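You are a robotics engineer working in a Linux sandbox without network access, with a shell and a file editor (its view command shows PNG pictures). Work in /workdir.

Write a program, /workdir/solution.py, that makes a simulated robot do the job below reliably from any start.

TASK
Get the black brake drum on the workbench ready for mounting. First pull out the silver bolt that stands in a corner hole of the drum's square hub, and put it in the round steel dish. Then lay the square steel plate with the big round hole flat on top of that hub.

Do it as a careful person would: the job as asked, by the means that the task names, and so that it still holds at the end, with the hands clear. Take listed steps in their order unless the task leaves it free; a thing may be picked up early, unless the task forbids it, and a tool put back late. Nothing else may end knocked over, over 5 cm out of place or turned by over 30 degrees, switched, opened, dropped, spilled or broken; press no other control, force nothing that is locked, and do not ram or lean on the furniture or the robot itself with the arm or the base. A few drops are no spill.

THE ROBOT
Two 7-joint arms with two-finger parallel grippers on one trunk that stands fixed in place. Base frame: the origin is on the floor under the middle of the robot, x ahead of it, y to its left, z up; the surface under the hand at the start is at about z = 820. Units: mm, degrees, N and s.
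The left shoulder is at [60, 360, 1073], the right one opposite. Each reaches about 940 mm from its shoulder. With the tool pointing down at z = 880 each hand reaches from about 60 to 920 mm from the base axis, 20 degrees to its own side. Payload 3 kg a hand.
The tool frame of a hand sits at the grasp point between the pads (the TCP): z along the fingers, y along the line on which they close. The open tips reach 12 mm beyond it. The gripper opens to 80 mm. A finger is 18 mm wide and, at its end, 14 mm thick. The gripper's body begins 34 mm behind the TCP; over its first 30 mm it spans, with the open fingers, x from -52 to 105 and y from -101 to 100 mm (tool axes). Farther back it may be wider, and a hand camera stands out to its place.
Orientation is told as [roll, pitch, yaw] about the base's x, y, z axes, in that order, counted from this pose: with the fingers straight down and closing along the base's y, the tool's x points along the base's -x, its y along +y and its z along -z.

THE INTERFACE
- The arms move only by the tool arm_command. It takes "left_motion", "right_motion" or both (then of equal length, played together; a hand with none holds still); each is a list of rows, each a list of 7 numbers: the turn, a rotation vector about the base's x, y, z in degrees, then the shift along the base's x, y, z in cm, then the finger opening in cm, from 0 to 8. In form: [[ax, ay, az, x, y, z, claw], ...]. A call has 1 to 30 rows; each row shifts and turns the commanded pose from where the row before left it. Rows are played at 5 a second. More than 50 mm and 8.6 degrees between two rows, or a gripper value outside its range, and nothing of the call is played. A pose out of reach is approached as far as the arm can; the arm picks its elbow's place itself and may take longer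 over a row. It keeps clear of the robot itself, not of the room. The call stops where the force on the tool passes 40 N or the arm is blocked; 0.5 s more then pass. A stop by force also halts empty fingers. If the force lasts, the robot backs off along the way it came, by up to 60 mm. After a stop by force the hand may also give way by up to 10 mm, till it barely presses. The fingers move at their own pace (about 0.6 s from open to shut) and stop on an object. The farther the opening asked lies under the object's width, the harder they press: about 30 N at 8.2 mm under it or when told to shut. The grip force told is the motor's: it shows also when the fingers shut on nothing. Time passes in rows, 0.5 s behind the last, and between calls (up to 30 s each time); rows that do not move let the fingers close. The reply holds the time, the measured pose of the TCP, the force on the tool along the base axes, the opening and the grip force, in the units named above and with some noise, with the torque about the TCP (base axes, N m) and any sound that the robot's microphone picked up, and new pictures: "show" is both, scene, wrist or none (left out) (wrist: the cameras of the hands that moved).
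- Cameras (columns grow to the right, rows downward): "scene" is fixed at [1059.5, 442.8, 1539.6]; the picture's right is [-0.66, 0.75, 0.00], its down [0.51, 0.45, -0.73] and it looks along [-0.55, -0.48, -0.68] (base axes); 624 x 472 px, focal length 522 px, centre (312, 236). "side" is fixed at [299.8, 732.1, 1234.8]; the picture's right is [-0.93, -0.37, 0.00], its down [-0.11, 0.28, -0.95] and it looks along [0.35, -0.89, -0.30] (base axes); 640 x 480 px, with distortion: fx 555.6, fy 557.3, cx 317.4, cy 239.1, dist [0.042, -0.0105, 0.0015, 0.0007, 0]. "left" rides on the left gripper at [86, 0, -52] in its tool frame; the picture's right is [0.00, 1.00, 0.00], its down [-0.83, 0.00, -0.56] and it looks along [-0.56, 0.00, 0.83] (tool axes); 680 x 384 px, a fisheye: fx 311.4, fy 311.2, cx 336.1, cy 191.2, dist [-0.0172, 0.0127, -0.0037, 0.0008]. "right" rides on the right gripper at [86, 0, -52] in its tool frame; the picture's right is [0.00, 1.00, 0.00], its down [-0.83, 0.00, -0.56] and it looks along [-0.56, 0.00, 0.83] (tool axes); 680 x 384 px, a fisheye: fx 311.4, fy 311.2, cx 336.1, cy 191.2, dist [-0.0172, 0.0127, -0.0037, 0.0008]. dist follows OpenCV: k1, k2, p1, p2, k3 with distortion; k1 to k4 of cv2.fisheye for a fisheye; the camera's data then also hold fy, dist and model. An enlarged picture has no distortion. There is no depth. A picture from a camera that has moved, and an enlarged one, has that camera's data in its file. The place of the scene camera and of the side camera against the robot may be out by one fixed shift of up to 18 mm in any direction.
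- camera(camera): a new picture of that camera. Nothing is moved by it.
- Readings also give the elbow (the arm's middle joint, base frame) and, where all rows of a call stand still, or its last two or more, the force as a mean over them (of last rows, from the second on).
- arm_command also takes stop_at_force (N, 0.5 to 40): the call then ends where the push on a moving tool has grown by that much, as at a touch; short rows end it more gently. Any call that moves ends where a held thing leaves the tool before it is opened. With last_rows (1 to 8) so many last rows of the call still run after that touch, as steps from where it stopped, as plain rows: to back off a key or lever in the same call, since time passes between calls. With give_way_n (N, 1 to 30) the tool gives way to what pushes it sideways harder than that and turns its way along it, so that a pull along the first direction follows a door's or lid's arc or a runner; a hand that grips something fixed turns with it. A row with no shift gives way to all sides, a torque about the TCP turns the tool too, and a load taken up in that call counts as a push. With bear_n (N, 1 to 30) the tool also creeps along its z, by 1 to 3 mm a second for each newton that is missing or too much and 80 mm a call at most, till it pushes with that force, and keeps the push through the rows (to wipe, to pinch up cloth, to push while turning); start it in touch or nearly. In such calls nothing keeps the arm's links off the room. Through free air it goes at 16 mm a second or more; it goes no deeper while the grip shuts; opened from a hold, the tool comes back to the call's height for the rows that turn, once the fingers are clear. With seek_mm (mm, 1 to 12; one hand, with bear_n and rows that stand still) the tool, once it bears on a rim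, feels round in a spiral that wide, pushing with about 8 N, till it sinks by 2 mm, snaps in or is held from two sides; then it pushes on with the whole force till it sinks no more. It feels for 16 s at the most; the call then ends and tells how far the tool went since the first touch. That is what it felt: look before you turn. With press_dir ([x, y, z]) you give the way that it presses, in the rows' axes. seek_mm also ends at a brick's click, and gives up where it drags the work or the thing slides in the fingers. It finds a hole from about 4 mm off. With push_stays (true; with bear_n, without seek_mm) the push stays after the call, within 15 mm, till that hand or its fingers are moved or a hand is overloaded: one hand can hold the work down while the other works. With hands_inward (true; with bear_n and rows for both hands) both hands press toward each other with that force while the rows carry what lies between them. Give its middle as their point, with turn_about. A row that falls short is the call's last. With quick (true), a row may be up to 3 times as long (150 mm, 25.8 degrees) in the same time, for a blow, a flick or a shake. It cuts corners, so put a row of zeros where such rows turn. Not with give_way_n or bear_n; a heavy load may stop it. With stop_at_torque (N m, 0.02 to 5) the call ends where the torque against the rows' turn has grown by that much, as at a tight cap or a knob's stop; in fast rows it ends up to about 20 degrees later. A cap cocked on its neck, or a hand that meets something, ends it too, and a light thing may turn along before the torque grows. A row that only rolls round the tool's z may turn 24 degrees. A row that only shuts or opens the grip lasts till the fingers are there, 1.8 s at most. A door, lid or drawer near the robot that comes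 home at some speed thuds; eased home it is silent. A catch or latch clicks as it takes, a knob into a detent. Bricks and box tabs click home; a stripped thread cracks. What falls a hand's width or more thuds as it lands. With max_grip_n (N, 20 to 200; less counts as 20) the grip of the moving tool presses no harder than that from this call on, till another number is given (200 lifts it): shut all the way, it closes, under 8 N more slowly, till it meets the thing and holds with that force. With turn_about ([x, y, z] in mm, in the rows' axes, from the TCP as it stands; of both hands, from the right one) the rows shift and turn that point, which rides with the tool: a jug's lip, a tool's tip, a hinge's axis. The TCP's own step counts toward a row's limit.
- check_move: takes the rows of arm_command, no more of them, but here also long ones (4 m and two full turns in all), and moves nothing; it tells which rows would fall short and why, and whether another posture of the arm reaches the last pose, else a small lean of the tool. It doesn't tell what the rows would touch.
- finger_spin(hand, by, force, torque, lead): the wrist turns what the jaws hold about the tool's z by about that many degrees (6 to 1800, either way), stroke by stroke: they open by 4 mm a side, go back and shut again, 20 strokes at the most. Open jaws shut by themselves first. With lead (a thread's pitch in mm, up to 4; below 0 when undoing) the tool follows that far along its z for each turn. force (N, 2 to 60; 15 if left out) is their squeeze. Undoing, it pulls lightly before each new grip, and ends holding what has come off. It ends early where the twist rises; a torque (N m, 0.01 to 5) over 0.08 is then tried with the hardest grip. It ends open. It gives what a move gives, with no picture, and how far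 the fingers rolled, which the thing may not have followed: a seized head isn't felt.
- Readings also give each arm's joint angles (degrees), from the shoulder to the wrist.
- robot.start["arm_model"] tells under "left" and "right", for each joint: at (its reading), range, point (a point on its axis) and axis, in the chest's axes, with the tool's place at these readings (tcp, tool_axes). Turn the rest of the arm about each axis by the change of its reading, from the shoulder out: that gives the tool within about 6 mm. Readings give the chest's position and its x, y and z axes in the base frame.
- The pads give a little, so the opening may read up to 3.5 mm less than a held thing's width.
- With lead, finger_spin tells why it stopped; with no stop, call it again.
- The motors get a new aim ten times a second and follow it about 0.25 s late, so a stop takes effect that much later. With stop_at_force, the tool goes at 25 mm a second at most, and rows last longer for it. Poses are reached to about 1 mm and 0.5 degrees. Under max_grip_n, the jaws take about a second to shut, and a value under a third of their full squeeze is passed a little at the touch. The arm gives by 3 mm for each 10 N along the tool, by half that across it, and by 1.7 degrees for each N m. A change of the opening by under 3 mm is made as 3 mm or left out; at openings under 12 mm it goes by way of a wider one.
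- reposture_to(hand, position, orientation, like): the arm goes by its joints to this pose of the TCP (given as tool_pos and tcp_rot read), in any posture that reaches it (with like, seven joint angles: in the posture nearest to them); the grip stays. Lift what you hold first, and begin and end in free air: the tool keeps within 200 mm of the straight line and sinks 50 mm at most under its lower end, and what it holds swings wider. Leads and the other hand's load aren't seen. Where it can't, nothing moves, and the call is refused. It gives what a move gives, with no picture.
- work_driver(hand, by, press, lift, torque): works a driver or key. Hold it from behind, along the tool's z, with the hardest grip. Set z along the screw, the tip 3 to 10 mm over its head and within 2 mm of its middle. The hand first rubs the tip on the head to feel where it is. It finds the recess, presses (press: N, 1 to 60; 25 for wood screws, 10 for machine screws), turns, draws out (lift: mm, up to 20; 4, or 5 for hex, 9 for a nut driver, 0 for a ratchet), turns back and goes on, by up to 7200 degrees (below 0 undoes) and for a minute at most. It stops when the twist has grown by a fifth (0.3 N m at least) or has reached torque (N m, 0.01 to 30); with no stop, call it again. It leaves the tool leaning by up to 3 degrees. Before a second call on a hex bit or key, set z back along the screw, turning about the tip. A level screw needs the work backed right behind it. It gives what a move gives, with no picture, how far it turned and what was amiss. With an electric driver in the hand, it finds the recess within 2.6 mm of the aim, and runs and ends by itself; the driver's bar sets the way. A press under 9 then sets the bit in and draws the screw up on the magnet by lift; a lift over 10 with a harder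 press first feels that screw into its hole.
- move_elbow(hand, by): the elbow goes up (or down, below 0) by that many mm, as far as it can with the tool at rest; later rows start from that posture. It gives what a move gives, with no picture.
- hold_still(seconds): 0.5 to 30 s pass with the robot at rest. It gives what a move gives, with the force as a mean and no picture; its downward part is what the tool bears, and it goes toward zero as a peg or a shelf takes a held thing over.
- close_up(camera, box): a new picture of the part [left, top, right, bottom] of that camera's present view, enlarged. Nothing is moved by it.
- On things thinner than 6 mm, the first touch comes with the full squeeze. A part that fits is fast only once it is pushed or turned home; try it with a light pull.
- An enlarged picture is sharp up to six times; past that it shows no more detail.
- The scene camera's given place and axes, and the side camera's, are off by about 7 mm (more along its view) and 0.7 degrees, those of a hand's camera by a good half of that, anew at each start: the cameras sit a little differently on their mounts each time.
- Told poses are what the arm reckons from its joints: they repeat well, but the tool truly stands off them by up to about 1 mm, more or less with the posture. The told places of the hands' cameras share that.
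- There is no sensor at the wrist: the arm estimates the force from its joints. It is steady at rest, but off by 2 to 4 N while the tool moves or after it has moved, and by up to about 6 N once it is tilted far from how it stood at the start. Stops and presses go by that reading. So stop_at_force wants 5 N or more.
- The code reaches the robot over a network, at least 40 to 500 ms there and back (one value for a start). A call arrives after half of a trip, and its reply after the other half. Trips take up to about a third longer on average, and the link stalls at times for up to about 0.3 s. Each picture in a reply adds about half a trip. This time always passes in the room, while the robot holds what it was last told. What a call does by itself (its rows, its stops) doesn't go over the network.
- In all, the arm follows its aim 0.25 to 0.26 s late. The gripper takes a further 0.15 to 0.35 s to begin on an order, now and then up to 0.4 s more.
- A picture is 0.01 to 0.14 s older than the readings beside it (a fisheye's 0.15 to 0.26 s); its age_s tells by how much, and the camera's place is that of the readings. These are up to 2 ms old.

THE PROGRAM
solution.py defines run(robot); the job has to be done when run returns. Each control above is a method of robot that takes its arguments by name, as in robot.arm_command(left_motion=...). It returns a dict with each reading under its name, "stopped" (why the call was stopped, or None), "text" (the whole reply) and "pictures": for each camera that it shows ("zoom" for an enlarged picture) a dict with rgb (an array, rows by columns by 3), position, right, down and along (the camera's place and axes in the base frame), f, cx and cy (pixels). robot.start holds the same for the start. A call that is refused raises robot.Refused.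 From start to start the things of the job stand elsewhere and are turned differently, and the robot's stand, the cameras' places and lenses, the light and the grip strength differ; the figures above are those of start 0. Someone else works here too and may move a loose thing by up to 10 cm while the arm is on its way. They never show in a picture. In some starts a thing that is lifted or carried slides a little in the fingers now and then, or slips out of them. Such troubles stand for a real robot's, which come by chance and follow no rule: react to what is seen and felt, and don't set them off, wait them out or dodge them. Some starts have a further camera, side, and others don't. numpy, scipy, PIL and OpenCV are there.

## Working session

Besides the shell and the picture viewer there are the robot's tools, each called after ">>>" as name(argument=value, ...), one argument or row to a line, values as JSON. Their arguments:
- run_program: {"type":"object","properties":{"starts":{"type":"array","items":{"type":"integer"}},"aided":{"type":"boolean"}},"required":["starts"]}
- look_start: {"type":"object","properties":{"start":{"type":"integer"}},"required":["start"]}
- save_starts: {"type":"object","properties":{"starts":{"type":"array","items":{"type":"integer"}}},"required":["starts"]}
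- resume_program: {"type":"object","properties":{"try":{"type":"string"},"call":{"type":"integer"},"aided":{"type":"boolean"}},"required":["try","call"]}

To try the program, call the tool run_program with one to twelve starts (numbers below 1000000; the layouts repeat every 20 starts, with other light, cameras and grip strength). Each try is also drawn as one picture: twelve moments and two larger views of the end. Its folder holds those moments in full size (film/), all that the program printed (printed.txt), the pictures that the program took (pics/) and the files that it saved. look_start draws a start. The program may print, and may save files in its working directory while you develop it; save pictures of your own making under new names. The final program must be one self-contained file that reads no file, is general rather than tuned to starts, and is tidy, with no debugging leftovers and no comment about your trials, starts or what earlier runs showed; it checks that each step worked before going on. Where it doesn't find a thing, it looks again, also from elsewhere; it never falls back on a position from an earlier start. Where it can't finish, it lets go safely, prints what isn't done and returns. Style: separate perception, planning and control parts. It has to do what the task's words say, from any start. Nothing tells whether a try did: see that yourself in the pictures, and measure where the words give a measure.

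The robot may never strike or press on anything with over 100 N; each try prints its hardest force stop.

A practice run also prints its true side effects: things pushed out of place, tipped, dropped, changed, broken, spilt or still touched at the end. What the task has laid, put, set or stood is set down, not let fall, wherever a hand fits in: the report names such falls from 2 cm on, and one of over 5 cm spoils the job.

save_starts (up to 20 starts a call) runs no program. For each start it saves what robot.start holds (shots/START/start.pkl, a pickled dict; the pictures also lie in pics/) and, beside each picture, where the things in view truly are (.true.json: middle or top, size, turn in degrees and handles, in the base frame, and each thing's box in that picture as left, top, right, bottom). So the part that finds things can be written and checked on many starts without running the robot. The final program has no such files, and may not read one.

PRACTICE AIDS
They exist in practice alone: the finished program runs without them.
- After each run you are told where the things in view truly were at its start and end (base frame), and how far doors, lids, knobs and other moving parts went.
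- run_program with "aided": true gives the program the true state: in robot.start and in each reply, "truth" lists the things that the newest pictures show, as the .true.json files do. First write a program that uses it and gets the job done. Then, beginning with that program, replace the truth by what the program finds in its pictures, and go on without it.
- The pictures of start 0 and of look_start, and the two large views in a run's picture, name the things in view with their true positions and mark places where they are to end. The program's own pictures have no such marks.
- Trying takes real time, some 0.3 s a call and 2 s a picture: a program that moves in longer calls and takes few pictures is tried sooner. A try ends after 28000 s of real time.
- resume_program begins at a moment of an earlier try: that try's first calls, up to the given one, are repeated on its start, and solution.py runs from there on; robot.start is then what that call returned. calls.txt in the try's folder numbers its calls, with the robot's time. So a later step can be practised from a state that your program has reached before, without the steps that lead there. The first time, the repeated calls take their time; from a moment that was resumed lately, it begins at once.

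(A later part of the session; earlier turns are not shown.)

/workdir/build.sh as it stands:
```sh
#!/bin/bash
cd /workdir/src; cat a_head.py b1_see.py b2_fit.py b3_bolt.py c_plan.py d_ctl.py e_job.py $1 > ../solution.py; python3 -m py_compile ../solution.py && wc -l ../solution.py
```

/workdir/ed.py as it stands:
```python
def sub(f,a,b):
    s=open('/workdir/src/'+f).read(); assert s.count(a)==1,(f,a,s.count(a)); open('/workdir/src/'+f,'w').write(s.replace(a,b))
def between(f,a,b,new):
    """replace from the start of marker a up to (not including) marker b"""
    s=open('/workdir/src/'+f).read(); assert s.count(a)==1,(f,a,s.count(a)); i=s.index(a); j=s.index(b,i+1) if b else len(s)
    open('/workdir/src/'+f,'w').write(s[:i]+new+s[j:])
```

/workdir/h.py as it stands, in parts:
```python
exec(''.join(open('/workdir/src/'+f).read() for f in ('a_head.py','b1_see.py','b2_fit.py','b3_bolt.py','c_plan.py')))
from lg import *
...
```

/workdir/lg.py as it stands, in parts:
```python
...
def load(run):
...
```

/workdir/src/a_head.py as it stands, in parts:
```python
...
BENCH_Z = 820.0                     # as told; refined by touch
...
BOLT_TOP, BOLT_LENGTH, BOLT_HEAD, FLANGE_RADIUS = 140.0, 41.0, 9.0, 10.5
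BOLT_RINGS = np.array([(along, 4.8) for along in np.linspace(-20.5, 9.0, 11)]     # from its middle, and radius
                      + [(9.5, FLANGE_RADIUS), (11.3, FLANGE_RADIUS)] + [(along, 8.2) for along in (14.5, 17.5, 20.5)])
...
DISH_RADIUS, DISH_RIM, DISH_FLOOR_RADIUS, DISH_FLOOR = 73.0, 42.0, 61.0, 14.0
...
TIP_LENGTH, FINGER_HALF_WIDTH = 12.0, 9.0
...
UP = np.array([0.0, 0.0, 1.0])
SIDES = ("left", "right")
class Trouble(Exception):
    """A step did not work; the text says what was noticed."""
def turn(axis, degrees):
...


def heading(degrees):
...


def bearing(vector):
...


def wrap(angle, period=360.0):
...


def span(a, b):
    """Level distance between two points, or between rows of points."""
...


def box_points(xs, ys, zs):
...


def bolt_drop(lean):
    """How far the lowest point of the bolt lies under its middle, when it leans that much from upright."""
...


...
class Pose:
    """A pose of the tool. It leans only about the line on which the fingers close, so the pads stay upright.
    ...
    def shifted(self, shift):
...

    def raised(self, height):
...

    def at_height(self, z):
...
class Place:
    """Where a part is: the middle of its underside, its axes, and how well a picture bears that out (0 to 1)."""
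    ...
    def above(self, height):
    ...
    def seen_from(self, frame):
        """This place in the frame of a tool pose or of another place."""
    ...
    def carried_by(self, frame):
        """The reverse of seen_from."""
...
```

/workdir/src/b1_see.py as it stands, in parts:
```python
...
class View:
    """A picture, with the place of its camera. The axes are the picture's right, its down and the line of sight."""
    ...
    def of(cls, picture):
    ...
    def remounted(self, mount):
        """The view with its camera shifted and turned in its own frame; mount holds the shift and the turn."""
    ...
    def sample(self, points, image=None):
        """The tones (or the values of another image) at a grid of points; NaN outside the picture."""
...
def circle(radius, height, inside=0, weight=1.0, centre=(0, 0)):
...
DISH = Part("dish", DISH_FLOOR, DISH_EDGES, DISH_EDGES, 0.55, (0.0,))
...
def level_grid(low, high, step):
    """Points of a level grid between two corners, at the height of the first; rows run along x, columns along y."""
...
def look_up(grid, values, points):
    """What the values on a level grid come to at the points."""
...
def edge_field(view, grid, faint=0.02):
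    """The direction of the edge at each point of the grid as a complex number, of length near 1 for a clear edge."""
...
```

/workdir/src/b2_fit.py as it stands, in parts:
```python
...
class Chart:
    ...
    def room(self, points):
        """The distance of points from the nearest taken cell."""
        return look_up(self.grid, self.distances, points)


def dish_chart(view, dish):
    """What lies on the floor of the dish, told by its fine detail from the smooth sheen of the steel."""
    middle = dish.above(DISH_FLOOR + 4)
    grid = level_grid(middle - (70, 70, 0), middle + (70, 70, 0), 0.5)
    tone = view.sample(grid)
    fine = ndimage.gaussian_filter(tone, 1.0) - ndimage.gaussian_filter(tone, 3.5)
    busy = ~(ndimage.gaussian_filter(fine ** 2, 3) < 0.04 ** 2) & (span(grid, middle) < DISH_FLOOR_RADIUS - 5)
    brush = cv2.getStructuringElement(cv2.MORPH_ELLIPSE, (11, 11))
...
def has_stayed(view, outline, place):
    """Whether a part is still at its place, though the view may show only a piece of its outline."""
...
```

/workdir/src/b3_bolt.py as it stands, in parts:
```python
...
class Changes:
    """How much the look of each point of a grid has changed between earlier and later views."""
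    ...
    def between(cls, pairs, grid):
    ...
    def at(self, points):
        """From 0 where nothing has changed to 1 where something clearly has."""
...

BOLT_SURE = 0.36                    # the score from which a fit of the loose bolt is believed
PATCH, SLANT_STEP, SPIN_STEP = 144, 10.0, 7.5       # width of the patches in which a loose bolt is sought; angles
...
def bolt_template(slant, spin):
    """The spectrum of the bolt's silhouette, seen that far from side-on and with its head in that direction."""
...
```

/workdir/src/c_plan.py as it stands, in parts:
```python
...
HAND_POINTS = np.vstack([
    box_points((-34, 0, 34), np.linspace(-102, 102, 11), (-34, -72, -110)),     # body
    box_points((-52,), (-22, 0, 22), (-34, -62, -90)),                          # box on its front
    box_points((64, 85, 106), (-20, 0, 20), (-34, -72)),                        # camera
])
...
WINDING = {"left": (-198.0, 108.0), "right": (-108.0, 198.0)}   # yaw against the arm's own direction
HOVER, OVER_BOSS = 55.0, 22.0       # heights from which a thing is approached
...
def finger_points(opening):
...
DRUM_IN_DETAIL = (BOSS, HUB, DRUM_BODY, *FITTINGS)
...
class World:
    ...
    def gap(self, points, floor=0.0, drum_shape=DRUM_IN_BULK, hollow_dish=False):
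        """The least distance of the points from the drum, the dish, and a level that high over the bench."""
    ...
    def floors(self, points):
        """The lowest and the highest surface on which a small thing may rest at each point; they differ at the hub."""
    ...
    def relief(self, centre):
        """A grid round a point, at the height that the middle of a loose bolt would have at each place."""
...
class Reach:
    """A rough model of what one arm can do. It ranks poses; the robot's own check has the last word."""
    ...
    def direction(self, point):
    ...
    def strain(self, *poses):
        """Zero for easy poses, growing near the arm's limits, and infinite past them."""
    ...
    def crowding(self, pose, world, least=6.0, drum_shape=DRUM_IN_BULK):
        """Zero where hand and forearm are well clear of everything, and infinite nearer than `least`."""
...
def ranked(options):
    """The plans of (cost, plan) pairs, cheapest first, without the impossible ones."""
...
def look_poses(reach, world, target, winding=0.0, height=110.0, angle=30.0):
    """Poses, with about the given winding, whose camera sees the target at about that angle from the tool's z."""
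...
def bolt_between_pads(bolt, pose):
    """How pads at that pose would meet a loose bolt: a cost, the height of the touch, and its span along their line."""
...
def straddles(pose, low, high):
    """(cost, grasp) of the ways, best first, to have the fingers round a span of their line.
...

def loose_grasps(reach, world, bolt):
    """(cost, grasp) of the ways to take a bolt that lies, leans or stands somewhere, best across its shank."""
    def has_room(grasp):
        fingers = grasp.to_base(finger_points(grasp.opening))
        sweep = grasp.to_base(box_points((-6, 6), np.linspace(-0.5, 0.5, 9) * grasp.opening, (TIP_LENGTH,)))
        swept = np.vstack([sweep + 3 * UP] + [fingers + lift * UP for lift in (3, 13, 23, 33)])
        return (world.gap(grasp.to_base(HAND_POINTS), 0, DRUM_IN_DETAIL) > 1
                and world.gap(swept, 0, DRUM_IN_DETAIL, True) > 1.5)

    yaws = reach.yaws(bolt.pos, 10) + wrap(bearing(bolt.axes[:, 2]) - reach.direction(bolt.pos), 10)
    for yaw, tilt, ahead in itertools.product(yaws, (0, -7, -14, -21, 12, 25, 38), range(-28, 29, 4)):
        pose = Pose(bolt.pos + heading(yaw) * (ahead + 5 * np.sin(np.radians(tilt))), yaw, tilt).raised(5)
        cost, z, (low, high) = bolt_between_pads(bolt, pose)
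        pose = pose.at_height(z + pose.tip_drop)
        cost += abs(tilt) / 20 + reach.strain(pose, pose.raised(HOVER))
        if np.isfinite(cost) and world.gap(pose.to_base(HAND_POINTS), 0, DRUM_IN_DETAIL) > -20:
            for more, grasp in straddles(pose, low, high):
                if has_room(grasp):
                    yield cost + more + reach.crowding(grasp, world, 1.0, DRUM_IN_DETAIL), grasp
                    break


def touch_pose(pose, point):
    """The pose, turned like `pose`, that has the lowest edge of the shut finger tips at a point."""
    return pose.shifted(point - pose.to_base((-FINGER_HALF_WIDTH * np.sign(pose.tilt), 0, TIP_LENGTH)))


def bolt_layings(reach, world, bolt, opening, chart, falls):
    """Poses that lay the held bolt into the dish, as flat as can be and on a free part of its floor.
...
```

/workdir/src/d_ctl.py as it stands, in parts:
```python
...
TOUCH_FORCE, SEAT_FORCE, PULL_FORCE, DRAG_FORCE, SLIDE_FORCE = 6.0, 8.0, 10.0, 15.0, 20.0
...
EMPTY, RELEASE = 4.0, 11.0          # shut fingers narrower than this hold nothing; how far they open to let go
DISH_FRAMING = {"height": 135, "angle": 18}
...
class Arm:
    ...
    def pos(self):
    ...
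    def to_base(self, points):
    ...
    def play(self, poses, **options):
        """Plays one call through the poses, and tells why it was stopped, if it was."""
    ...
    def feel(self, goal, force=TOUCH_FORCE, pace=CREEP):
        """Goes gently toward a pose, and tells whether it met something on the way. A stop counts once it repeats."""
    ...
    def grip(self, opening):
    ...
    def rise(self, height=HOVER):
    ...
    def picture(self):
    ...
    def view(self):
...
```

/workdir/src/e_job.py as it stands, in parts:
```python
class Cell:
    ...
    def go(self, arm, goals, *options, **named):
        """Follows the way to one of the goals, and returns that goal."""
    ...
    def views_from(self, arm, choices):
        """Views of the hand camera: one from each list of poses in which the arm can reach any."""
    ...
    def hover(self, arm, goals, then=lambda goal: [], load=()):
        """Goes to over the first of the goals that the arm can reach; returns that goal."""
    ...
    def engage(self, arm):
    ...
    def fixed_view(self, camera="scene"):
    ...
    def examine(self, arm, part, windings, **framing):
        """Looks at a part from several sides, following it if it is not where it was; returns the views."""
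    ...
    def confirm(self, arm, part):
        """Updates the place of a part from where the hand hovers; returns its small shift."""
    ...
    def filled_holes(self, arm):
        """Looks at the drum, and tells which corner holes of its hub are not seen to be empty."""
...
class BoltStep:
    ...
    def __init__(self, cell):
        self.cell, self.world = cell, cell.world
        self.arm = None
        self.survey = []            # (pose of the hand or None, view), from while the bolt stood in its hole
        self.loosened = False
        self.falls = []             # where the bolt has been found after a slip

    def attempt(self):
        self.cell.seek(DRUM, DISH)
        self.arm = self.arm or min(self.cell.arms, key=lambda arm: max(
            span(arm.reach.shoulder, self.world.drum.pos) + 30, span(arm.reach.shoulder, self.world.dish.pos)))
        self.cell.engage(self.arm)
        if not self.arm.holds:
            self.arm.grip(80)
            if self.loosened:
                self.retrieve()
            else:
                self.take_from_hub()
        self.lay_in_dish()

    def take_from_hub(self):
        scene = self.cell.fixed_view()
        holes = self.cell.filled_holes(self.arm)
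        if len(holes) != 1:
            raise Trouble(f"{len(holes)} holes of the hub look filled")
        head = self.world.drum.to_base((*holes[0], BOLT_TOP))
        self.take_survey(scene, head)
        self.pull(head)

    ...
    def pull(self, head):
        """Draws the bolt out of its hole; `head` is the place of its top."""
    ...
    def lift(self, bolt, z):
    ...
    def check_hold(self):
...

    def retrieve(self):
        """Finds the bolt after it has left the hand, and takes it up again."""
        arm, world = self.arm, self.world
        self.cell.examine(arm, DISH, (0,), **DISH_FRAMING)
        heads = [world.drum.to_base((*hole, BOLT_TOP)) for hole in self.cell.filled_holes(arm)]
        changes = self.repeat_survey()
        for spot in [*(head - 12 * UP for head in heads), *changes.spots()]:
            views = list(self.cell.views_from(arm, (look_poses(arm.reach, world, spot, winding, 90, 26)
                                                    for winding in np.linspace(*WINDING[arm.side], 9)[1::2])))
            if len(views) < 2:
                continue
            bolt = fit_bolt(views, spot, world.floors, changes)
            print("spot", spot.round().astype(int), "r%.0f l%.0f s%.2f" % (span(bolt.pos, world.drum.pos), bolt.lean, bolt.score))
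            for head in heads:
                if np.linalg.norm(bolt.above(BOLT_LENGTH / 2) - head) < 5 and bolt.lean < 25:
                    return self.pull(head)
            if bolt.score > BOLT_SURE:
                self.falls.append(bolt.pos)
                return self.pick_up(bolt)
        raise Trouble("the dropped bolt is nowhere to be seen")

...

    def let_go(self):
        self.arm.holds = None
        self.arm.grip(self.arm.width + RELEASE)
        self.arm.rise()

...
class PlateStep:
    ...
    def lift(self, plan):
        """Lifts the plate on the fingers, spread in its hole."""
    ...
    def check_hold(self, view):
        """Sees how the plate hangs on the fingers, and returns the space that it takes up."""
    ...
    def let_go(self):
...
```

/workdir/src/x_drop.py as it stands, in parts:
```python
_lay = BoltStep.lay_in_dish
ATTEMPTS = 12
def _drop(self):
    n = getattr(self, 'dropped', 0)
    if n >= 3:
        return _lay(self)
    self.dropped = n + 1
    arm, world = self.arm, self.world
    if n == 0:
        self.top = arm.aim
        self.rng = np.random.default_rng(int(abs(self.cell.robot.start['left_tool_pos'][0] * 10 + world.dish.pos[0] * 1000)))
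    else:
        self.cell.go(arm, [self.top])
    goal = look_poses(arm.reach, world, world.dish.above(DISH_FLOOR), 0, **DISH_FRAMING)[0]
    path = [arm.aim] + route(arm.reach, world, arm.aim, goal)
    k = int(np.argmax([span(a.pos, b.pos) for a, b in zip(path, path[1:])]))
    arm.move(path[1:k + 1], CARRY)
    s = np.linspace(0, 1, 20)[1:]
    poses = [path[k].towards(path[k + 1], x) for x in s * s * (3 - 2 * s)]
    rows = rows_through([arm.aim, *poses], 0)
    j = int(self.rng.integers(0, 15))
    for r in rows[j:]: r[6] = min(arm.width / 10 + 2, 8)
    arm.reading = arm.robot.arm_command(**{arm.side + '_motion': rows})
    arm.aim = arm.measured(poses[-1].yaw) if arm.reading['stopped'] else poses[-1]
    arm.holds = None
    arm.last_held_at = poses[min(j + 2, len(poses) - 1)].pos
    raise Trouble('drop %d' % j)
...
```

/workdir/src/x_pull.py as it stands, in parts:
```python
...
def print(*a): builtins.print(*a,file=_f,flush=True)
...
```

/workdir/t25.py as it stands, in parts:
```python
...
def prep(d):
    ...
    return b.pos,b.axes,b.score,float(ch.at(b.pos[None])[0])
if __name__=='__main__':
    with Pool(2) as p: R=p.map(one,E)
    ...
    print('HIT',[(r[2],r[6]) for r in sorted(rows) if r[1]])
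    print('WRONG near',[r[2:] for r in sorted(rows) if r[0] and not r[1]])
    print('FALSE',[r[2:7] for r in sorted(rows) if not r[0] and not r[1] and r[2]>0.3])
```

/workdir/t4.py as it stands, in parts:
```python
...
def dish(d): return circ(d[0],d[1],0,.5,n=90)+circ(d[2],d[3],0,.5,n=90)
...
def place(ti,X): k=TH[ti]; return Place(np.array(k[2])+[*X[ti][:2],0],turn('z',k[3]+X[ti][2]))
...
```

View /workdir/v/m.png

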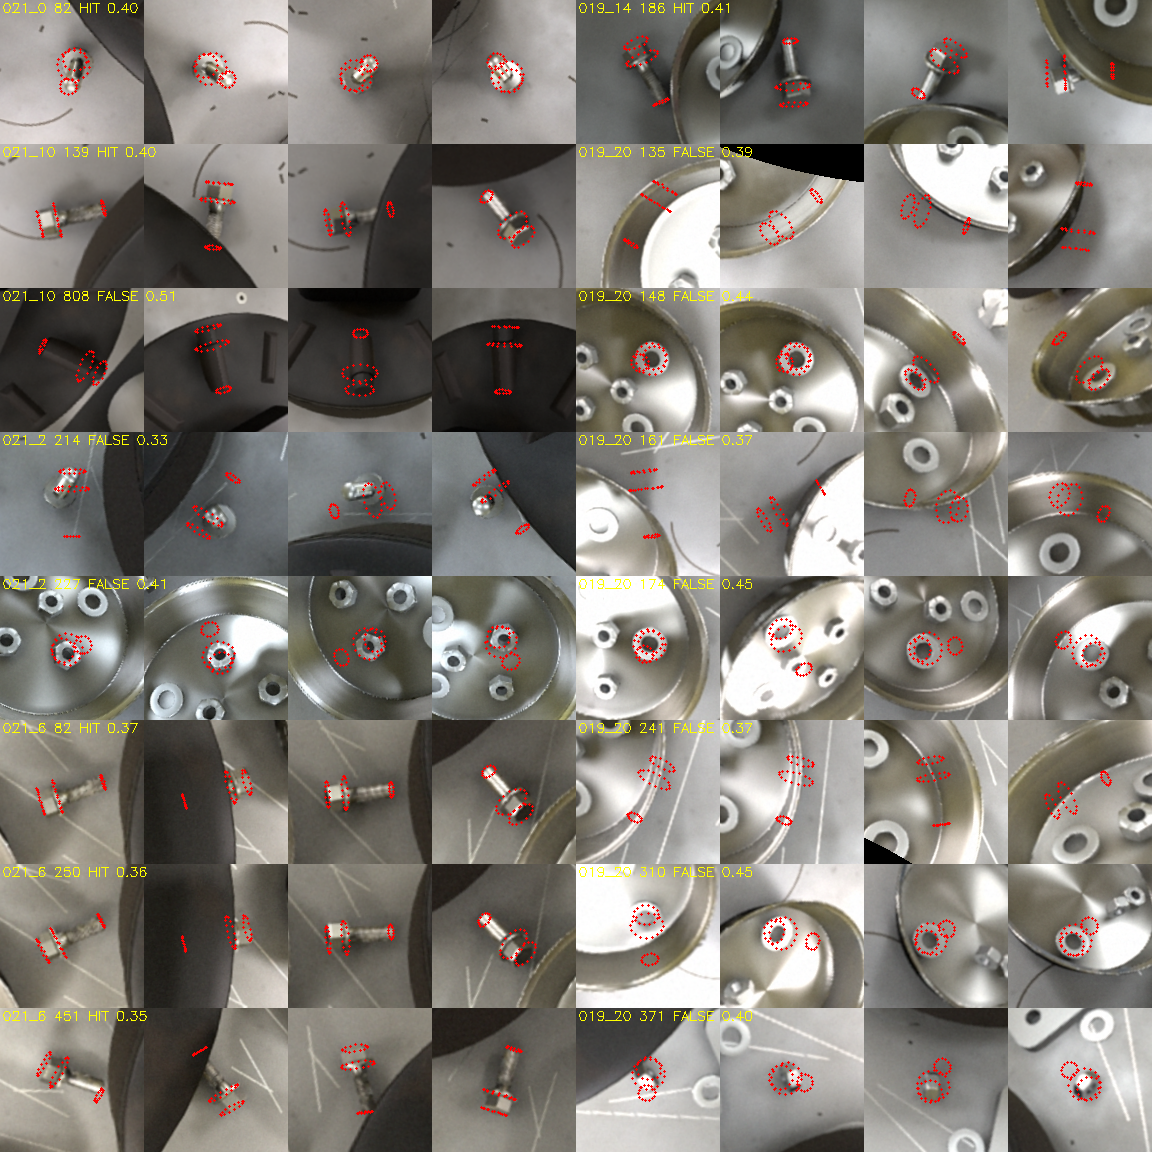

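```bash
cd /workdir; cat > t27.py <<'E'
import t25,h,sys
from t25 import *
WD=float(sys.argv[1]); WR=float(sys.argv[2]); TRIM=float(sys.argv[3]); NEWS=float(sys.argv[4]); FAINT=float(sys.argv[5])
@lru_cache(maxsize=None)
def tmpl(slant, spin):
    steps = fft.fftfreq(PATCH, 1 / PATCH)
    spot = (steps[:, None] + 1j * steps)[..., None] * np.exp(-1j * np.radians(spin))
    along, radius = BOLT_RINGS.T
    depth = radius * np.sin(np.radians(slant)) * np.sqrt(np.maximum(1 - (spot.imag / radius) ** 2, 0))
    reach = np.minimum(radius - abs(spot.imag), depth + 0.3 - abs(spot.real - along * np.cos(np.radians(slant))))
    solid = np.minimum(np.interp(spot.real[..., 0] / np.cos(np.radians(min(slant, 85))), along, radius, -9, -9)
                       - abs(spot.imag[..., 0]), 9)
    inside = np.clip(np.maximum(reach.max(axis=2), solid) + 0.5, 0, 1)
    shank = np.clip(reach[...,:8].max(axis=2) + 0.5, 0, 1)
    ring = np.maximum(ndimage.maximum_filter(inside,11,mode='wrap')-ndimage.maximum_filter(inside,3,mode='wrap'),0)
    t2=WD*(0.5*shank/shank.sum()+0.5*inside/inside.sum())-WR*ring/ring.sum()
    return bolt_template(slant,spin), np.conj(fft.fft2(t2)).astype(np.complex64)
def scorer(view, centre, spots):
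    sight = centre - view.pos
    distance = np.linalg.norm(sight)
    axes = Rotation.align_vectors([sight], [UP])[0].as_matrix()
    g=centre + level_grid((-PATCH / 2, -PATCH / 2, 0), (PATCH / 2, PATCH / 2), 1.0) @ axes.T
    edges = edge_field(view, g, 0.025)
    spectrum = fft.fft2(edges ** 2); s2=fft.fft2(abs(edge_field(view, g, FAINT))**2)
    local = (spots - view.pos) @ axes
    cells = np.clip(np.rint(local[:, :2] / local[:, 2:] * distance + PATCH / 2).astype(int), 0, PATCH - 1) @ (PATCH, 1)
    @lru_cache(maxsize=None)
    def scores(slant, spin):
        a,b=tmpl(slant,spin); return fft.ifft2(spectrum * a+s2*b).real.ravel()
    def score(direction):
        way = direction @ axes
        slant = np.degrees(np.arcsin(min(abs(way[2]), 1)))
        return scores(SLANT_STEP * round(slant / SLANT_STEP), SPIN_STEP * round(bearing(way) / SPIN_STEP))[cells]
    return score
def fit(views, centre, floors, changes):
    poses = [(yaw, lean) for lean in range(0, 181, 10)
             for yaw in np.linspace(0, 360, int(40 * np.sin(np.radians(lean))) + 1, endpoint=False)]
    for half, step in ((34.0, 2.0), (5.0, 1.0)):
        steps = np.arange(-half, half + 0.1, step)
        spots = centre + box_points(steps, steps, steps[abs(steps) < 25])
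        (low, high), news = floors(spots), NEWS * changes.at(spots)
        scorers = [scorer(view, centre, spots) for view in views]
        places = []
        for yaw, lean in poses:
            axes, foot = turn("yz", [lean, yaw]), spots[:, 2] - bolt_drop(lean)
            S=np.array([score(axes[:, 2]) for score in scorers])
            scores = (S.sum(0)-TRIM*S.min(0)) / (len(views)-TRIM) + news
            scores -= 0.04 * np.maximum(low - foot - 2, 0) + 0.012 * np.clip(foot - high - 2, 0, 8)
            unsteady = 0.07 * (10 < lean < 60 or 110 < lean < 170)
            places.append(Place(spots[np.argmax(scores)], axes, float(scores.max() - unsteady)))
        best = max(places, key=lambda place: place.score)
        centre = best.pos
    return best
def one(d):
    V,W,ch=prep(d)
    b=fit(V,d['spot'],W.floors,ch)
    return b.pos,b.axes,b.score,float(ch.at(b.pos[None])[0])
if __name__=='__main__':
    with Pool(2) as p: R=p.map(one,E)
    rows=[]
    for d,r in zip(E,R):
        err=np.linalg.norm(r[0]-d['truth'][0]); rows.append((span(d['spot'],d['truth'][0])<40,err<7,round(r[2],2),d['name'],d['i'],round(err,1)))
    H=sorted(r[2] for r in rows if r[1]); print(sys.argv[1:],'HIT',len(H),H[:12],'med',np.median(H),'err',np.round(np.percentile([r[5] for r in rows if r[1]],(50,90,100)),1))
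    print('  WRONG near',[r[2:] for r in sorted(rows) if r[0] and not r[1]])
    print('  FALSE',[r[2:5] for r in sorted(rows) if not r[0] and not r[1]][::-1][:7])
E
for a in "0.4 0.4 0 0.15 0.04" "0.4 0.2 0 0.1 0.04" "0.4 0.4 0.6 0.1 0.06" "0.8 0.8 0 0.1 0.05"; do python3 t27.py $a; done
```

```text
['0.4', '0.4', '0', '0.15', '0.04'] HIT 52 [0.47, 0.47, 0.51, 0.52, 0.53, 0.54, 0.54, 0.54, 0.55, 0.56, 0.57, 0.57] med 0.675 err [1.4 2.2 3. ]
  WRONG near [(0.36, '021_2', 109, np.float64(37.6))]
  FALSE [(0.61, '021_10', 808), (0.55, '019_20', 371), (0.53, '019_20', 174), (0.51, '021_2', 227), (0.49, '019_20', 310), (0.48, '019_20', 241), (0.44, '021_6', 350)]
['0.4', '0.2', '0', '0.1', '0.04'] HIT 52 [0.51, 0.52, 0.54, 0.55, 0.56, 0.56, 0.57, 0.58, 0.58, 0.58, 0.62, 0.63] med 0.69 err [1.4 2.2 3.2]
  WRONG near [(0.46, '021_2', 109, np.float64(38.9))]
  FALSE [(0.65, '021_10', 808), (0.57, '019_20', 174), (0.55, '021_2', 227), (0.55, '021_10', 190), (0.54, '019_20', 310), (0.53, '019_20', 371), (0.52, '021_6', 95)]
['0.4', '0.4', '0.6', '0.1', '0.06'] HIT 53 [0.49, 0.5, 0.51, 0.51, 0.52, 0.54, 0.54, 0.54, 0.54, 0.54, 0.55, 0.55] med 0.66 err [1.4 2.4 4.1]
  WRONG near []
  FALSE [(0.59, '021_10', 808), (0.53, '019_20', 174), (0.52, '019_20', 148), (0.51, '019_20', 371), (0.5, '021_2', 227), (0.48, '019_20', 310), (0.45, '019_20', 135)]
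['0.8', '0.8', '0', '0.1', '0.05'] HIT 51 [0.54, 0.57, 0.58, 0.6, 0.62, 0.63, 0.64, 0.64, 0.64, 0.65, 0.65, 0.65] med 0.8 err [1.4 2.2 4. ]
  WRONG near [(0.46, '021_2', 109, np.float64(37.5)), (0.59, '019_7', 370, np.float64(39.9))]
  FALSE [(0.68, '021_10', 808), (0.65, '019_20', 371), (0.58, '021_2', 227), (0.57, '019_20', 174), (0.55, '021_6', 350), (0.55, '021_2', 96), (0.55, '021_10', 190)]
```

```bash
cd /workdir; python3 - <<'E'
from ed import *
between('b3_bolt.py','BOLT_SURE = 0.36',None,'''BOLT_SURE = 0.42                    # the score from which a fit of the loose bolt is believed
PATCH, SLANT_STEP, SPIN_STEP = 144, 10.0, 7.5       # width of the patches in which a loose bolt is sought; angles


@lru_cache(maxsize=None)
def bolt_templates(slant, spin):
    """Spectra of how the bolt looks, that far from side-on and with its head in that direction: the edge of its
    silhouette, and its glitter against plainer surroundings."""
    steps = fft.fftfreq(PATCH, 1 / PATCH)
    spot = (steps[:, None] + 1j * steps) * np.exp(-1j * np.radians(spin))
    x, y = spot.real[..., None], abs(spot.imag[..., None])
    along, radius = BOLT_RINGS.T
    depth = radius * np.sin(np.radians(slant)) * np.sqrt(np.maximum(1 - (y / radius) ** 2, 0))
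    rings = np.minimum(radius - y, depth + 0.3 - abs(x - along * np.cos(np.radians(slant))))
    solid = np.interp(spot.real / np.cos(np.radians(min(slant, 85))), along, radius, -9, -9) - abs(spot.imag)
    inside = np.clip(np.maximum(rings.max(axis=2), solid) + 0.5, 0, 1)
    shank = np.clip(rings[..., along < 2].max(axis=2) + 0.5, 0, 1)
    around = ndimage.maximum_filter(inside, 11, mode="wrap") - ndimage.maximum_filter(inside, 3, mode="wrap")
    slope = (ndimage.gaussian_filter(inside, 0.7, (1, 0), mode="wrap")
             + 1j * ndimage.gaussian_filter(inside, 0.7, (0, 1), mode="wrap"))
    silhouette = slope ** 2 / (abs(slope) + 1e-6)
    detail = 0.2 * shank / shank.sum() + 0.2 * inside / inside.sum() - 0.4 * around / around.sum()
    return np.conj(fft.fft2([silhouette / np.sqrt(120 * abs(silhouette).sum()), detail])).astype(np.complex64)


def bolt_scorer(view, centre, spots):
    """A function that tells, for a direction of the bolt's axis, how well the view shows its middle at each spot."""
    sight = centre - view.pos
    distance = np.linalg.norm(sight)
    axes = Rotation.align_vectors([sight], [UP])[0].as_matrix()
    patch = centre + level_grid((-PATCH / 2, -PATCH / 2, 0), (PATCH / 2, PATCH / 2), 1.0) @ axes.T
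    spectra = fft.fft2([edge_field(view, patch, 0.025) ** 2, abs(edge_field(view, patch, 0.06)) ** 2])
    local = (spots - view.pos) @ axes
    cells = np.rint(local[:, :2] / local[:, 2:] * distance + PATCH / 2).astype(int).clip(0, PATCH - 1) @ (PATCH, 1)

    @lru_cache(maxsize=None)
    def scores(slant, spin):
        return fft.ifft2((spectra * bolt_templates(slant, spin)).sum(axis=0)).real.ravel()

    def score(direction):
        way = direction @ axes
        slant = np.degrees(np.arcsin(min(abs(way[2]), 1)))
        return scores(SLANT_STEP * round(slant / SLANT_STEP), SPIN_STEP * round(bearing(way) / SPIN_STEP))[cells]

    return score


def fit_bolt(views, centre, floors, changes=None):
    """The place of the loose bolt's middle, with its z toward the head, that the views bear out best near a point.

    A place is likelier where something has changed, and where the bolt would lie or stand on a surface.
    The worst view counts for less, since the bolt may be hidden in it.
    floors: a function that tells the lowest and the highest surface at points.
    """
    poses = [(yaw, lean) for lean in range(0, 181, 10)
             for yaw in np.linspace(0, 360, int(40 * np.sin(np.radians(lean))) + 1, endpoint=False)]
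    for half, step in ((34.0, 2.0), (5.0, 1.0)):
        steps = np.arange(-half, half + 0.1, step)
        spots = centre + box_points(steps, steps, steps[abs(steps) < 25])
        low, high = floors(spots)
        news = 0.1 * (changes.at(spots) if changes else 1)
        scorers = [bolt_scorer(view, centre, spots) for view in views]
        places = []
        for yaw, lean in poses:
            axes, foot = turn("yz", [lean, yaw]), spots[:, 2] - bolt_drop(lean)
            seen = np.array([score(axes[:, 2]) for score in scorers])
            scores = (seen.sum(axis=0) - 0.6 * seen.min(axis=0)) / (len(views) - 0.6) + news
            scores -= 0.04 * np.maximum(low - foot - 2, 0) + 0.012 * np.clip(foot - high - 2, 0, 8)
            unsteady = 0.07 * (10 < lean < 60 or 110 < lean < 170)
            places.append(Place(spots[np.argmax(scores)], axes, float(scores.max() - unsteady)))
        best = max(places, key=lambda place: place.score)
        centre = best.pos
    return best


''')
E
tail -c 300 src/b3_bolt.py | cat -A | tail -5; time python3 t25.py
```

```text
        best = max(places, key=lambda place: place.score)$
        centre = best.pos$
    return best$
$
$
96
HIT [(0.49, 1.0), (0.5, 1.0), (0.51, 1.0), (0.51, 0.42), (0.52, 0.61), (0.54, 1.0), (0.54, 1.0), (0.54, 0.97), (0.54, 0.79), (0.54, 0.42), (0.55, 1.0), (0.55, 0.9), (0.56, 1.0), (0.57, 0.8), (0.59, 1.0), (0.59, 1.0), (0.6, 1.0), (0.61, 1.0), (0.62, 1.0), (0.64, 0.84), (0.64, 1.0), (0.65, 1.0), (0.65, 1.0), (0.65, 0.91), (0.65, 1.0), (0.66, 0.67), (0.66, 0.82), (0.66, 0.99), (0.66, 0.85), (0.66, 0.51), (0.66, 0.25), (0.67, 1.0), (0.67, 0.98), (0.67, 1.0), (0.67, 1.0), (0.67, 0.76), (0.68, 0.98), (0.69, 0.44), (0.69, 0.92), (0.7, 1.0), (0.7, 0.98), (0.7, 1.0), (0.71, 1.0), (0.71, 1.0), (0.73, 1.0), (0.73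, 1.0), (0.74, 1.0), (0.74, 1.0), (0.74, 0.74), (0.76, 1.0), (0.82, 1.0), (0.88, 1.0), (0.93, 1.0)]
WRONG near []
FALSE [(0.32, '021_10', 203, 381, 0.05), (0.32, '021_10', 552, 345, 0.21), (0.32, '021_10', 795, 184, 0.22), (0.33, '019_7', 271, 459, 0.81), (0.33, '021_6', 363, 213, 0.08), (0.34, '021_10', 539, 308, 0.3), (0.37, '021_2', 82, 203, 0.08), (0.38, '021_10', 230, 331, 0.55), (0.38, '021_10', 632, 347, 0.05), (0.39, '019_20', 161, 124, 1.0), (0.41, '021_10', 526, 181, 0.14), (0.41, '021_6', 131, 150, 0.28), (0.43, '021_6', 95, 125, 0.32), (0.43, '021_6', 350, 156, 0.36), (0.44, '019_20', 241, 155, 1.0), (0.44, '021_10', 190, 116, 0.03), (0.44, '021_2', 96, 62, 0.1), (0.45, '019_20', 135, 229, 0.72), (0.48, '019_20', 310, 122, 0.94), (0.5, '021_2', 227, 114, 1.0), (0.51, '019_20', 371, 152, 1.0), (0.52, '019_20', 148, 206, 0.69), (0.53, '019_20', 174, 156, 1.0), (0.59, '021_10', 808, 202, 0.68)]
real	0m49.377s
user	1m34.505s
sys	0m0.919s
```

```bash
cd /workdir; python3 - <<'E'
from ed import *
sub('b3_bolt.py','BOLT_SURE = 0.42','BOLT_SURE = 0.46')
sub('b2_fit.py','''        return look_up(self.grid, self.distances, points)

''','''        return look_up(self.grid, self.distances, points)

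    def share_taken(self, points):
        return float(look_up(self.grid, self.taken, points).mean())

    def without(self, points, radius):
        """The chart with the cells freed that lie that near to any of the points."""
        return replace(self, taken=self.taken & (span(self.grid[..., None, :], points).min(axis=-1) > radius))

''')
between('c_plan.py','def loose_grasps(','def touch_pose(','''def loose_grasps(reach, world, bolt, contents):
    """(cost, grasp) of the ways to take a bolt that lies, leans or stands somewhere, best across its shank.

    contents: the chart of the dish, whose other things the fingers should keep off.
    """
    def sweep(grasp, width):
        return grasp.to_base(box_points((-7, 0, 7), np.linspace(-0.5, 0.5, 11) * width, (TIP_LENGTH,)))

    def has_room(grasp):
        fingers = grasp.to_base(finger_points(grasp.opening))
        swept = np.vstack([sweep(grasp, grasp.opening) + 3 * UP] + [fingers + lift * UP for lift in (3, 13, 23, 33)])
        return (world.gap(grasp.to_base(HAND_POINTS), 0, DRUM_IN_DETAIL) > 1
                and world.gap(swept, 0, DRUM_IN_DETAIL, True) > 1.5)

    others = contents.without(bolt.to_base(BOLT_RINGS[:, :1] * UP), 13)
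    yaws = reach.yaws(bolt.pos, 10) + wrap(bearing(bolt.axes[:, 2]) - reach.direction(bolt.pos), 10)
    for yaw, tilt, ahead in itertools.product(yaws, (0, -7, -14, -21, 12, 25, 38), range(-28, 29, 4)):
        pose = Pose(bolt.pos + heading(yaw) * (ahead + 5 * np.sin(np.radians(tilt))), yaw, tilt).raised(5)
        cost, z, (low, high) = bolt_between_pads(bolt, pose)
        pose = pose.at_height(z + pose.tip_drop)
        cost += abs(tilt) / 20 + reach.strain(pose, pose.raised(HOVER))
        if np.isfinite(cost) and world.gap(pose.to_base(HAND_POINTS), 0, DRUM_IN_DETAIL) > -20:
            options = straddles(pose, low, high)
            if span(bolt.pos, world.dish.pos) < DISH_RADIUS:
                options = sorted(((more + 15 * others.share_taken(sweep(grasp, grasp.opening + 26)), grasp)
                                  for more, grasp in options), key=lambda option: option[0])
            for more, grasp in itertools.islice((option for option in options if has_room(option[1])), 1):
                yield cost + more + reach.crowding(grasp, world, 1.0, DRUM_IN_DETAIL), grasp


''')
sub('b2_fit.py','look_up(self.grid, self.taken, points).mean()','np.mean(self.room(points) < 1)')
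sub('b2_fit.py','float(np.mean(self.room(points) < 1))','float(np.mean(self.room(points) < 1))')
sub('e_job.py','''        self.arm = None
        self.survey = []  ''','''        self.lead = self.arm = None     # the arm that is best placed for this step, and the one at work
        self.survey = []  ''')
between('e_job.py','''        self.arm = self.arm or min(''','''    def take_from_hub(''','''        self.lead = self.lead or min(self.cell.arms, key=lambda arm: max(
            span(arm.reach.shoulder, self.world.drum.pos) + 30, span(arm.reach.shoulder, self.world.dish.pos)))
        if not (self.arm and self.arm.holds):
            lost_at = (self.arm or self.lead).last_held_at
            self.use(self.lead)
            self.arm.grip(80)
            if self.loosened:
                self.retrieve(lost_at)
            else:
                self.take_from_hub()
        self.lay_in_dish()

    def use(self, arm):
        self.arm = arm
        self.cell.engage(arm)

''')
between('e_job.py','    def retrieve(self):','    def let_go(self):\n        self.arm.holds','''    def retrieve(self, lost_at):
        """Finds the bolt after it has left the hand, and takes it up again."""
        arm, world = self.arm, self.world
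        contents = self.chart_dish()
        heads = [world.drum.to_base((*hole, BOLT_TOP)) for hole in self.cell.filled_holes(arm)]
        changes = Changes.between(self.repeat_survey(), world.relief(lost_at))
        for spot in [*(head - 12 * UP for head in heads), *changes.spots()]:
            bolt = self.inspect(spot, changes)
            for head in heads:
                if np.linalg.norm(bolt.above(BOLT_LENGTH / 2) - head) < 5 and bolt.lean < 25:
                    return self.pull(head)
            if bolt.score > BOLT_SURE:
                self.falls.append(bolt.pos)
                return self.pick_up(bolt, contents)
        raise Trouble("the dropped bolt is nowhere to be seen")

    def repeat_survey(self):
        """Takes the pictures of the survey once more; returns pairs of the earlier and the new view."""
        pairs = []
        for pose, before in self.survey[::-1]:
            if pose:
                self.cell.go(self.arm, [pose])
            pairs.append((before, self.arm.view() if pose else self.cell.fixed_view()))
        return pairs

    def inspect(self, spot, changes=None):
        """Looks at a spot from all round, and returns the likeliest place of the bolt there."""
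        arm, world = self.arm, self.world
        windings = np.linspace(*WINDING[arm.side], 9)[1::2]
        views = list(self.cell.views_from(arm, (look_poses(arm.reach, world, spot, w, 90, 26) for w in windings)))
        bolt = fit_bolt(views, spot, world.floors, changes) if len(views) > 1 else Place(spot)
        print("spot", spot.round().astype(int), "r%.0f l%.0f s%.2f d%.0f" % (span(bolt.pos, world.drum.pos), bolt.lean, bolt.score, span(bolt.pos, spot)))
        return bolt

    def chart_dish(self):
        view, = self.cell.examine(self.arm, DISH, (0,), **DISH_FRAMING)
        return dish_chart(view, self.world.dish)

    def choose_grasps(self, bolt, contents):
        """Grasps of the loose bolt, best first, by the arm at work, or else by the other one, which then takes over."""
        for arm in sorted(self.cell.arms, key=lambda arm: arm is not self.arm):
            grasps = ranked(loose_grasps(arm.reach, self.world, bolt, contents))
            if grasps:
                self.use(arm)
            if self.cell.way(arm, [grasp.raised(HOVER) for grasp in grasps], lambda above: [above.raised(-HOVER)]):
                return grasps
        raise Trouble("neither hand can get at the dropped bolt")

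    def straddle(self, grasps):
        """Brings the open fingers down beside the loose bolt; where something is in their way, it tries elsewhere."""
        arm = self.arm
        for tries_left in range(4)[::-1]:
            grasp = self.cell.hover(arm, grasps)
            arm.grip(grasp.opening)
            if arm.feel(grasp.raised(-2)):
                arm.play([arm.aim.raised(1.5)])
            grasps = [other for other in grasps
                      if span(other.pos, grasp.pos) > 8 or abs(wrap(other.yaw - grasp.yaw, 180)) > 40]
            if arm.pos[2] < grasp.pos[2] + 5 or not (grasps and tries_left):
                return grasp
            print("blocked", round(arm.pos[2] - grasp.pos[2], 1))
            arm.rise()

    def pick_up(self, bolt, contents):
        grasp = self.straddle(self.choose_grasps(bolt, contents))
        arm = self.arm
        dz = arm.pos[2] - grasp.pos[2]
        arm.grip(0)
        print("grasp %s t%.0f o%.0f dz %.1f w %.1f" % (arm.side, grasp.tilt, grasp.opening, dz, arm.width))
        if arm.width < EMPTY:
            raise Trouble("the fingers missed the bolt")
        held = bolt.seen_from(arm)
        if arm.feel(arm.aim.shifted(12 * (bolt.axes[:, 2] if bolt.lean < 55 else UP)), PULL_FORCE):
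            raise Trouble("what the fingers hold does not come up")
        self.lift(held, grasp.pos[2] + HOVER)

    def lay_in_dish(self):
        arm, world = self.arm, self.world
        contents = self.chart_dish()
        laying = self.cell.hover(arm, bolt_layings(arm.reach, world, arm.holds, arm.width + RELEASE, contents, self.falls))
        laying = laying.shifted(self.cell.confirm(arm, DISH))
        arm.feel(laying.raised(-4))
        self.check_hold()
        if arm.pos[2] > laying.pos[2] + 14 or not has_stayed(arm.view(), DISH.outline, world.dish):
            raise Trouble("the bolt did not get down into the dish")
        laid_at = np.append(arm.holds.carried_by(arm).pos[:2], BENCH_Z + DISH_FLOOR + FLANGE_RADIUS)
        self.let_go()
        arm.grip(80)
        bolt = self.inspect(laid_at)
        where_laid = all(span(bolt.pos, laid_at) < span(bolt.pos, fall) + 10 for fall in self.falls[-1:])
        if bolt.score < BOLT_SURE or span(bolt.pos, world.dish.pos) > DISH_FLOOR_RADIUS or not where_laid:
            raise Trouble("the bolt does not show where it was laid in the dish")

''')
E
grep -n "share_taken" -A2 src/b2_fit.py; ./build.sh "x_drop.py x_dev.py"
cat > t28.py <<'E'
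from t25 import *
for name,i in (('021_7',186),('021_6',506),('021_6',170),('021_0',136)):
    d=[d for d in D if d['name']==name and d['i']==i][0]
    V,W,ch=prep(d); b=fit_bolt(V,d['spot'],W.floors,ch)
    L=load(name.replace('_','_start'))
    C=[k for k,(n,kw,r) in enumerate(L) if n=='camera' and kw['camera'] in SIDES and k<d['s']][-7]
    v=View.of(pic(L[C][2])).remounted(L[C][2]['mounts'][d['side']]); chart=dish_chart(v,W.dish)
    for side in SIDES:
        t=time.time(); G=sorted(loose_grasps(Reach(side,L[0][2]),W,b,chart),key=lambda o:o[0]); G=[g for g in G if np.isfinite(g[0])]
        print(name,i,side,len(G),'%.0fs'%(time.time()-t),[(round(c,1),round(g.yaw),g.tilt,round(g.opening)) for c,g in G[:3]])
        if G and name=='021_7' and side=='right':
            im=np.nan_to_num(v.sample(chart.grid,v.picture['rgb'].astype(np.float32))).astype(np.uint8)[...,::-1].copy()
            o=chart.without(b.to_base(BOLT_RINGS[:,:1]*UP),13); im2=im.copy(); im2[o.taken]//=2
            for (c,g),col in zip(G[:1],((0,0,255),)):
                for p in g.to_base(finger_points(g.opening)[:12]): q=(p-chart.grid[0,0])*2; cv2.circle(im2,(int(q[1]),int(q[0])),2,col,-1)
            cv2.imwrite('v/m.png',np.hstack([im,im2]))
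E
python3 t28.py
```

```text
148:    def share_taken(self, points):
149-        return float(np.mean(self.room(points) < 1))
150-
1847 ../solution.py
021_7 186 left 427 24s [(np.float64(3.2), -171, 0, 28), (np.float64(3.2), 9, 0, 28), (np.float64(4.2), -171, 0, 27)]
021_7 186 right 397 23s [(np.float64(3.2), 9, 0, 28), (np.float64(3.2), 189, 0, 28), (np.float64(4.2), 9, 0, 27)]
021_6 506 left 542 12s [(np.float64(5.9), -159, 0, 33), (np.float64(5.9), 21, 0, 33), (np.float64(6.1), 21, -7, 33)]
021_6 506 right 424 10s [(np.float64(5.9), 21, 0, 33), (np.float64(5.9), 201, 0, 33), (np.float64(6.1), 21, -7, 33)]
021_6 170 left 1 2s [(np.float64(10.7), 63, 0, 80)]
021_6 170 right 1 1s [(np.float64(10.7), 63, 0, 80)]
021_0 136 left 0 0s []
021_0 136 right 340 4s [(np.float64(3.1), 81, 0, 61), (np.float64(3.5), 71, 0, 61), (np.float64(3.5), 91, 0, 61)]
```

View /workdir/v/m.png

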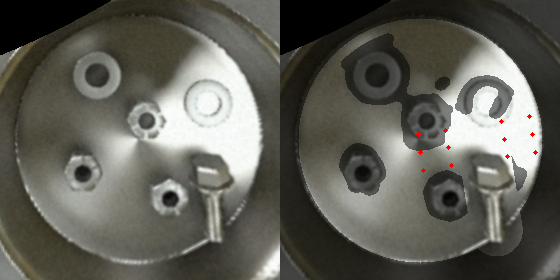

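```bash
cd /workdir; sed -i 's/if n >= 3:/if n >= 2:/; s/^ATTEMPTS = 12/ATTEMPTS = 7/; s/j = int(self.rng.integers(0, 15))/j = int(self.rng.integers(0, 15)) if n == 0 else int(self.rng.integers(11, 18))/' src/x_drop.py; ./build.sh "x_drop.py x_dev.py"
```

```text
1847 ../solution.py
```

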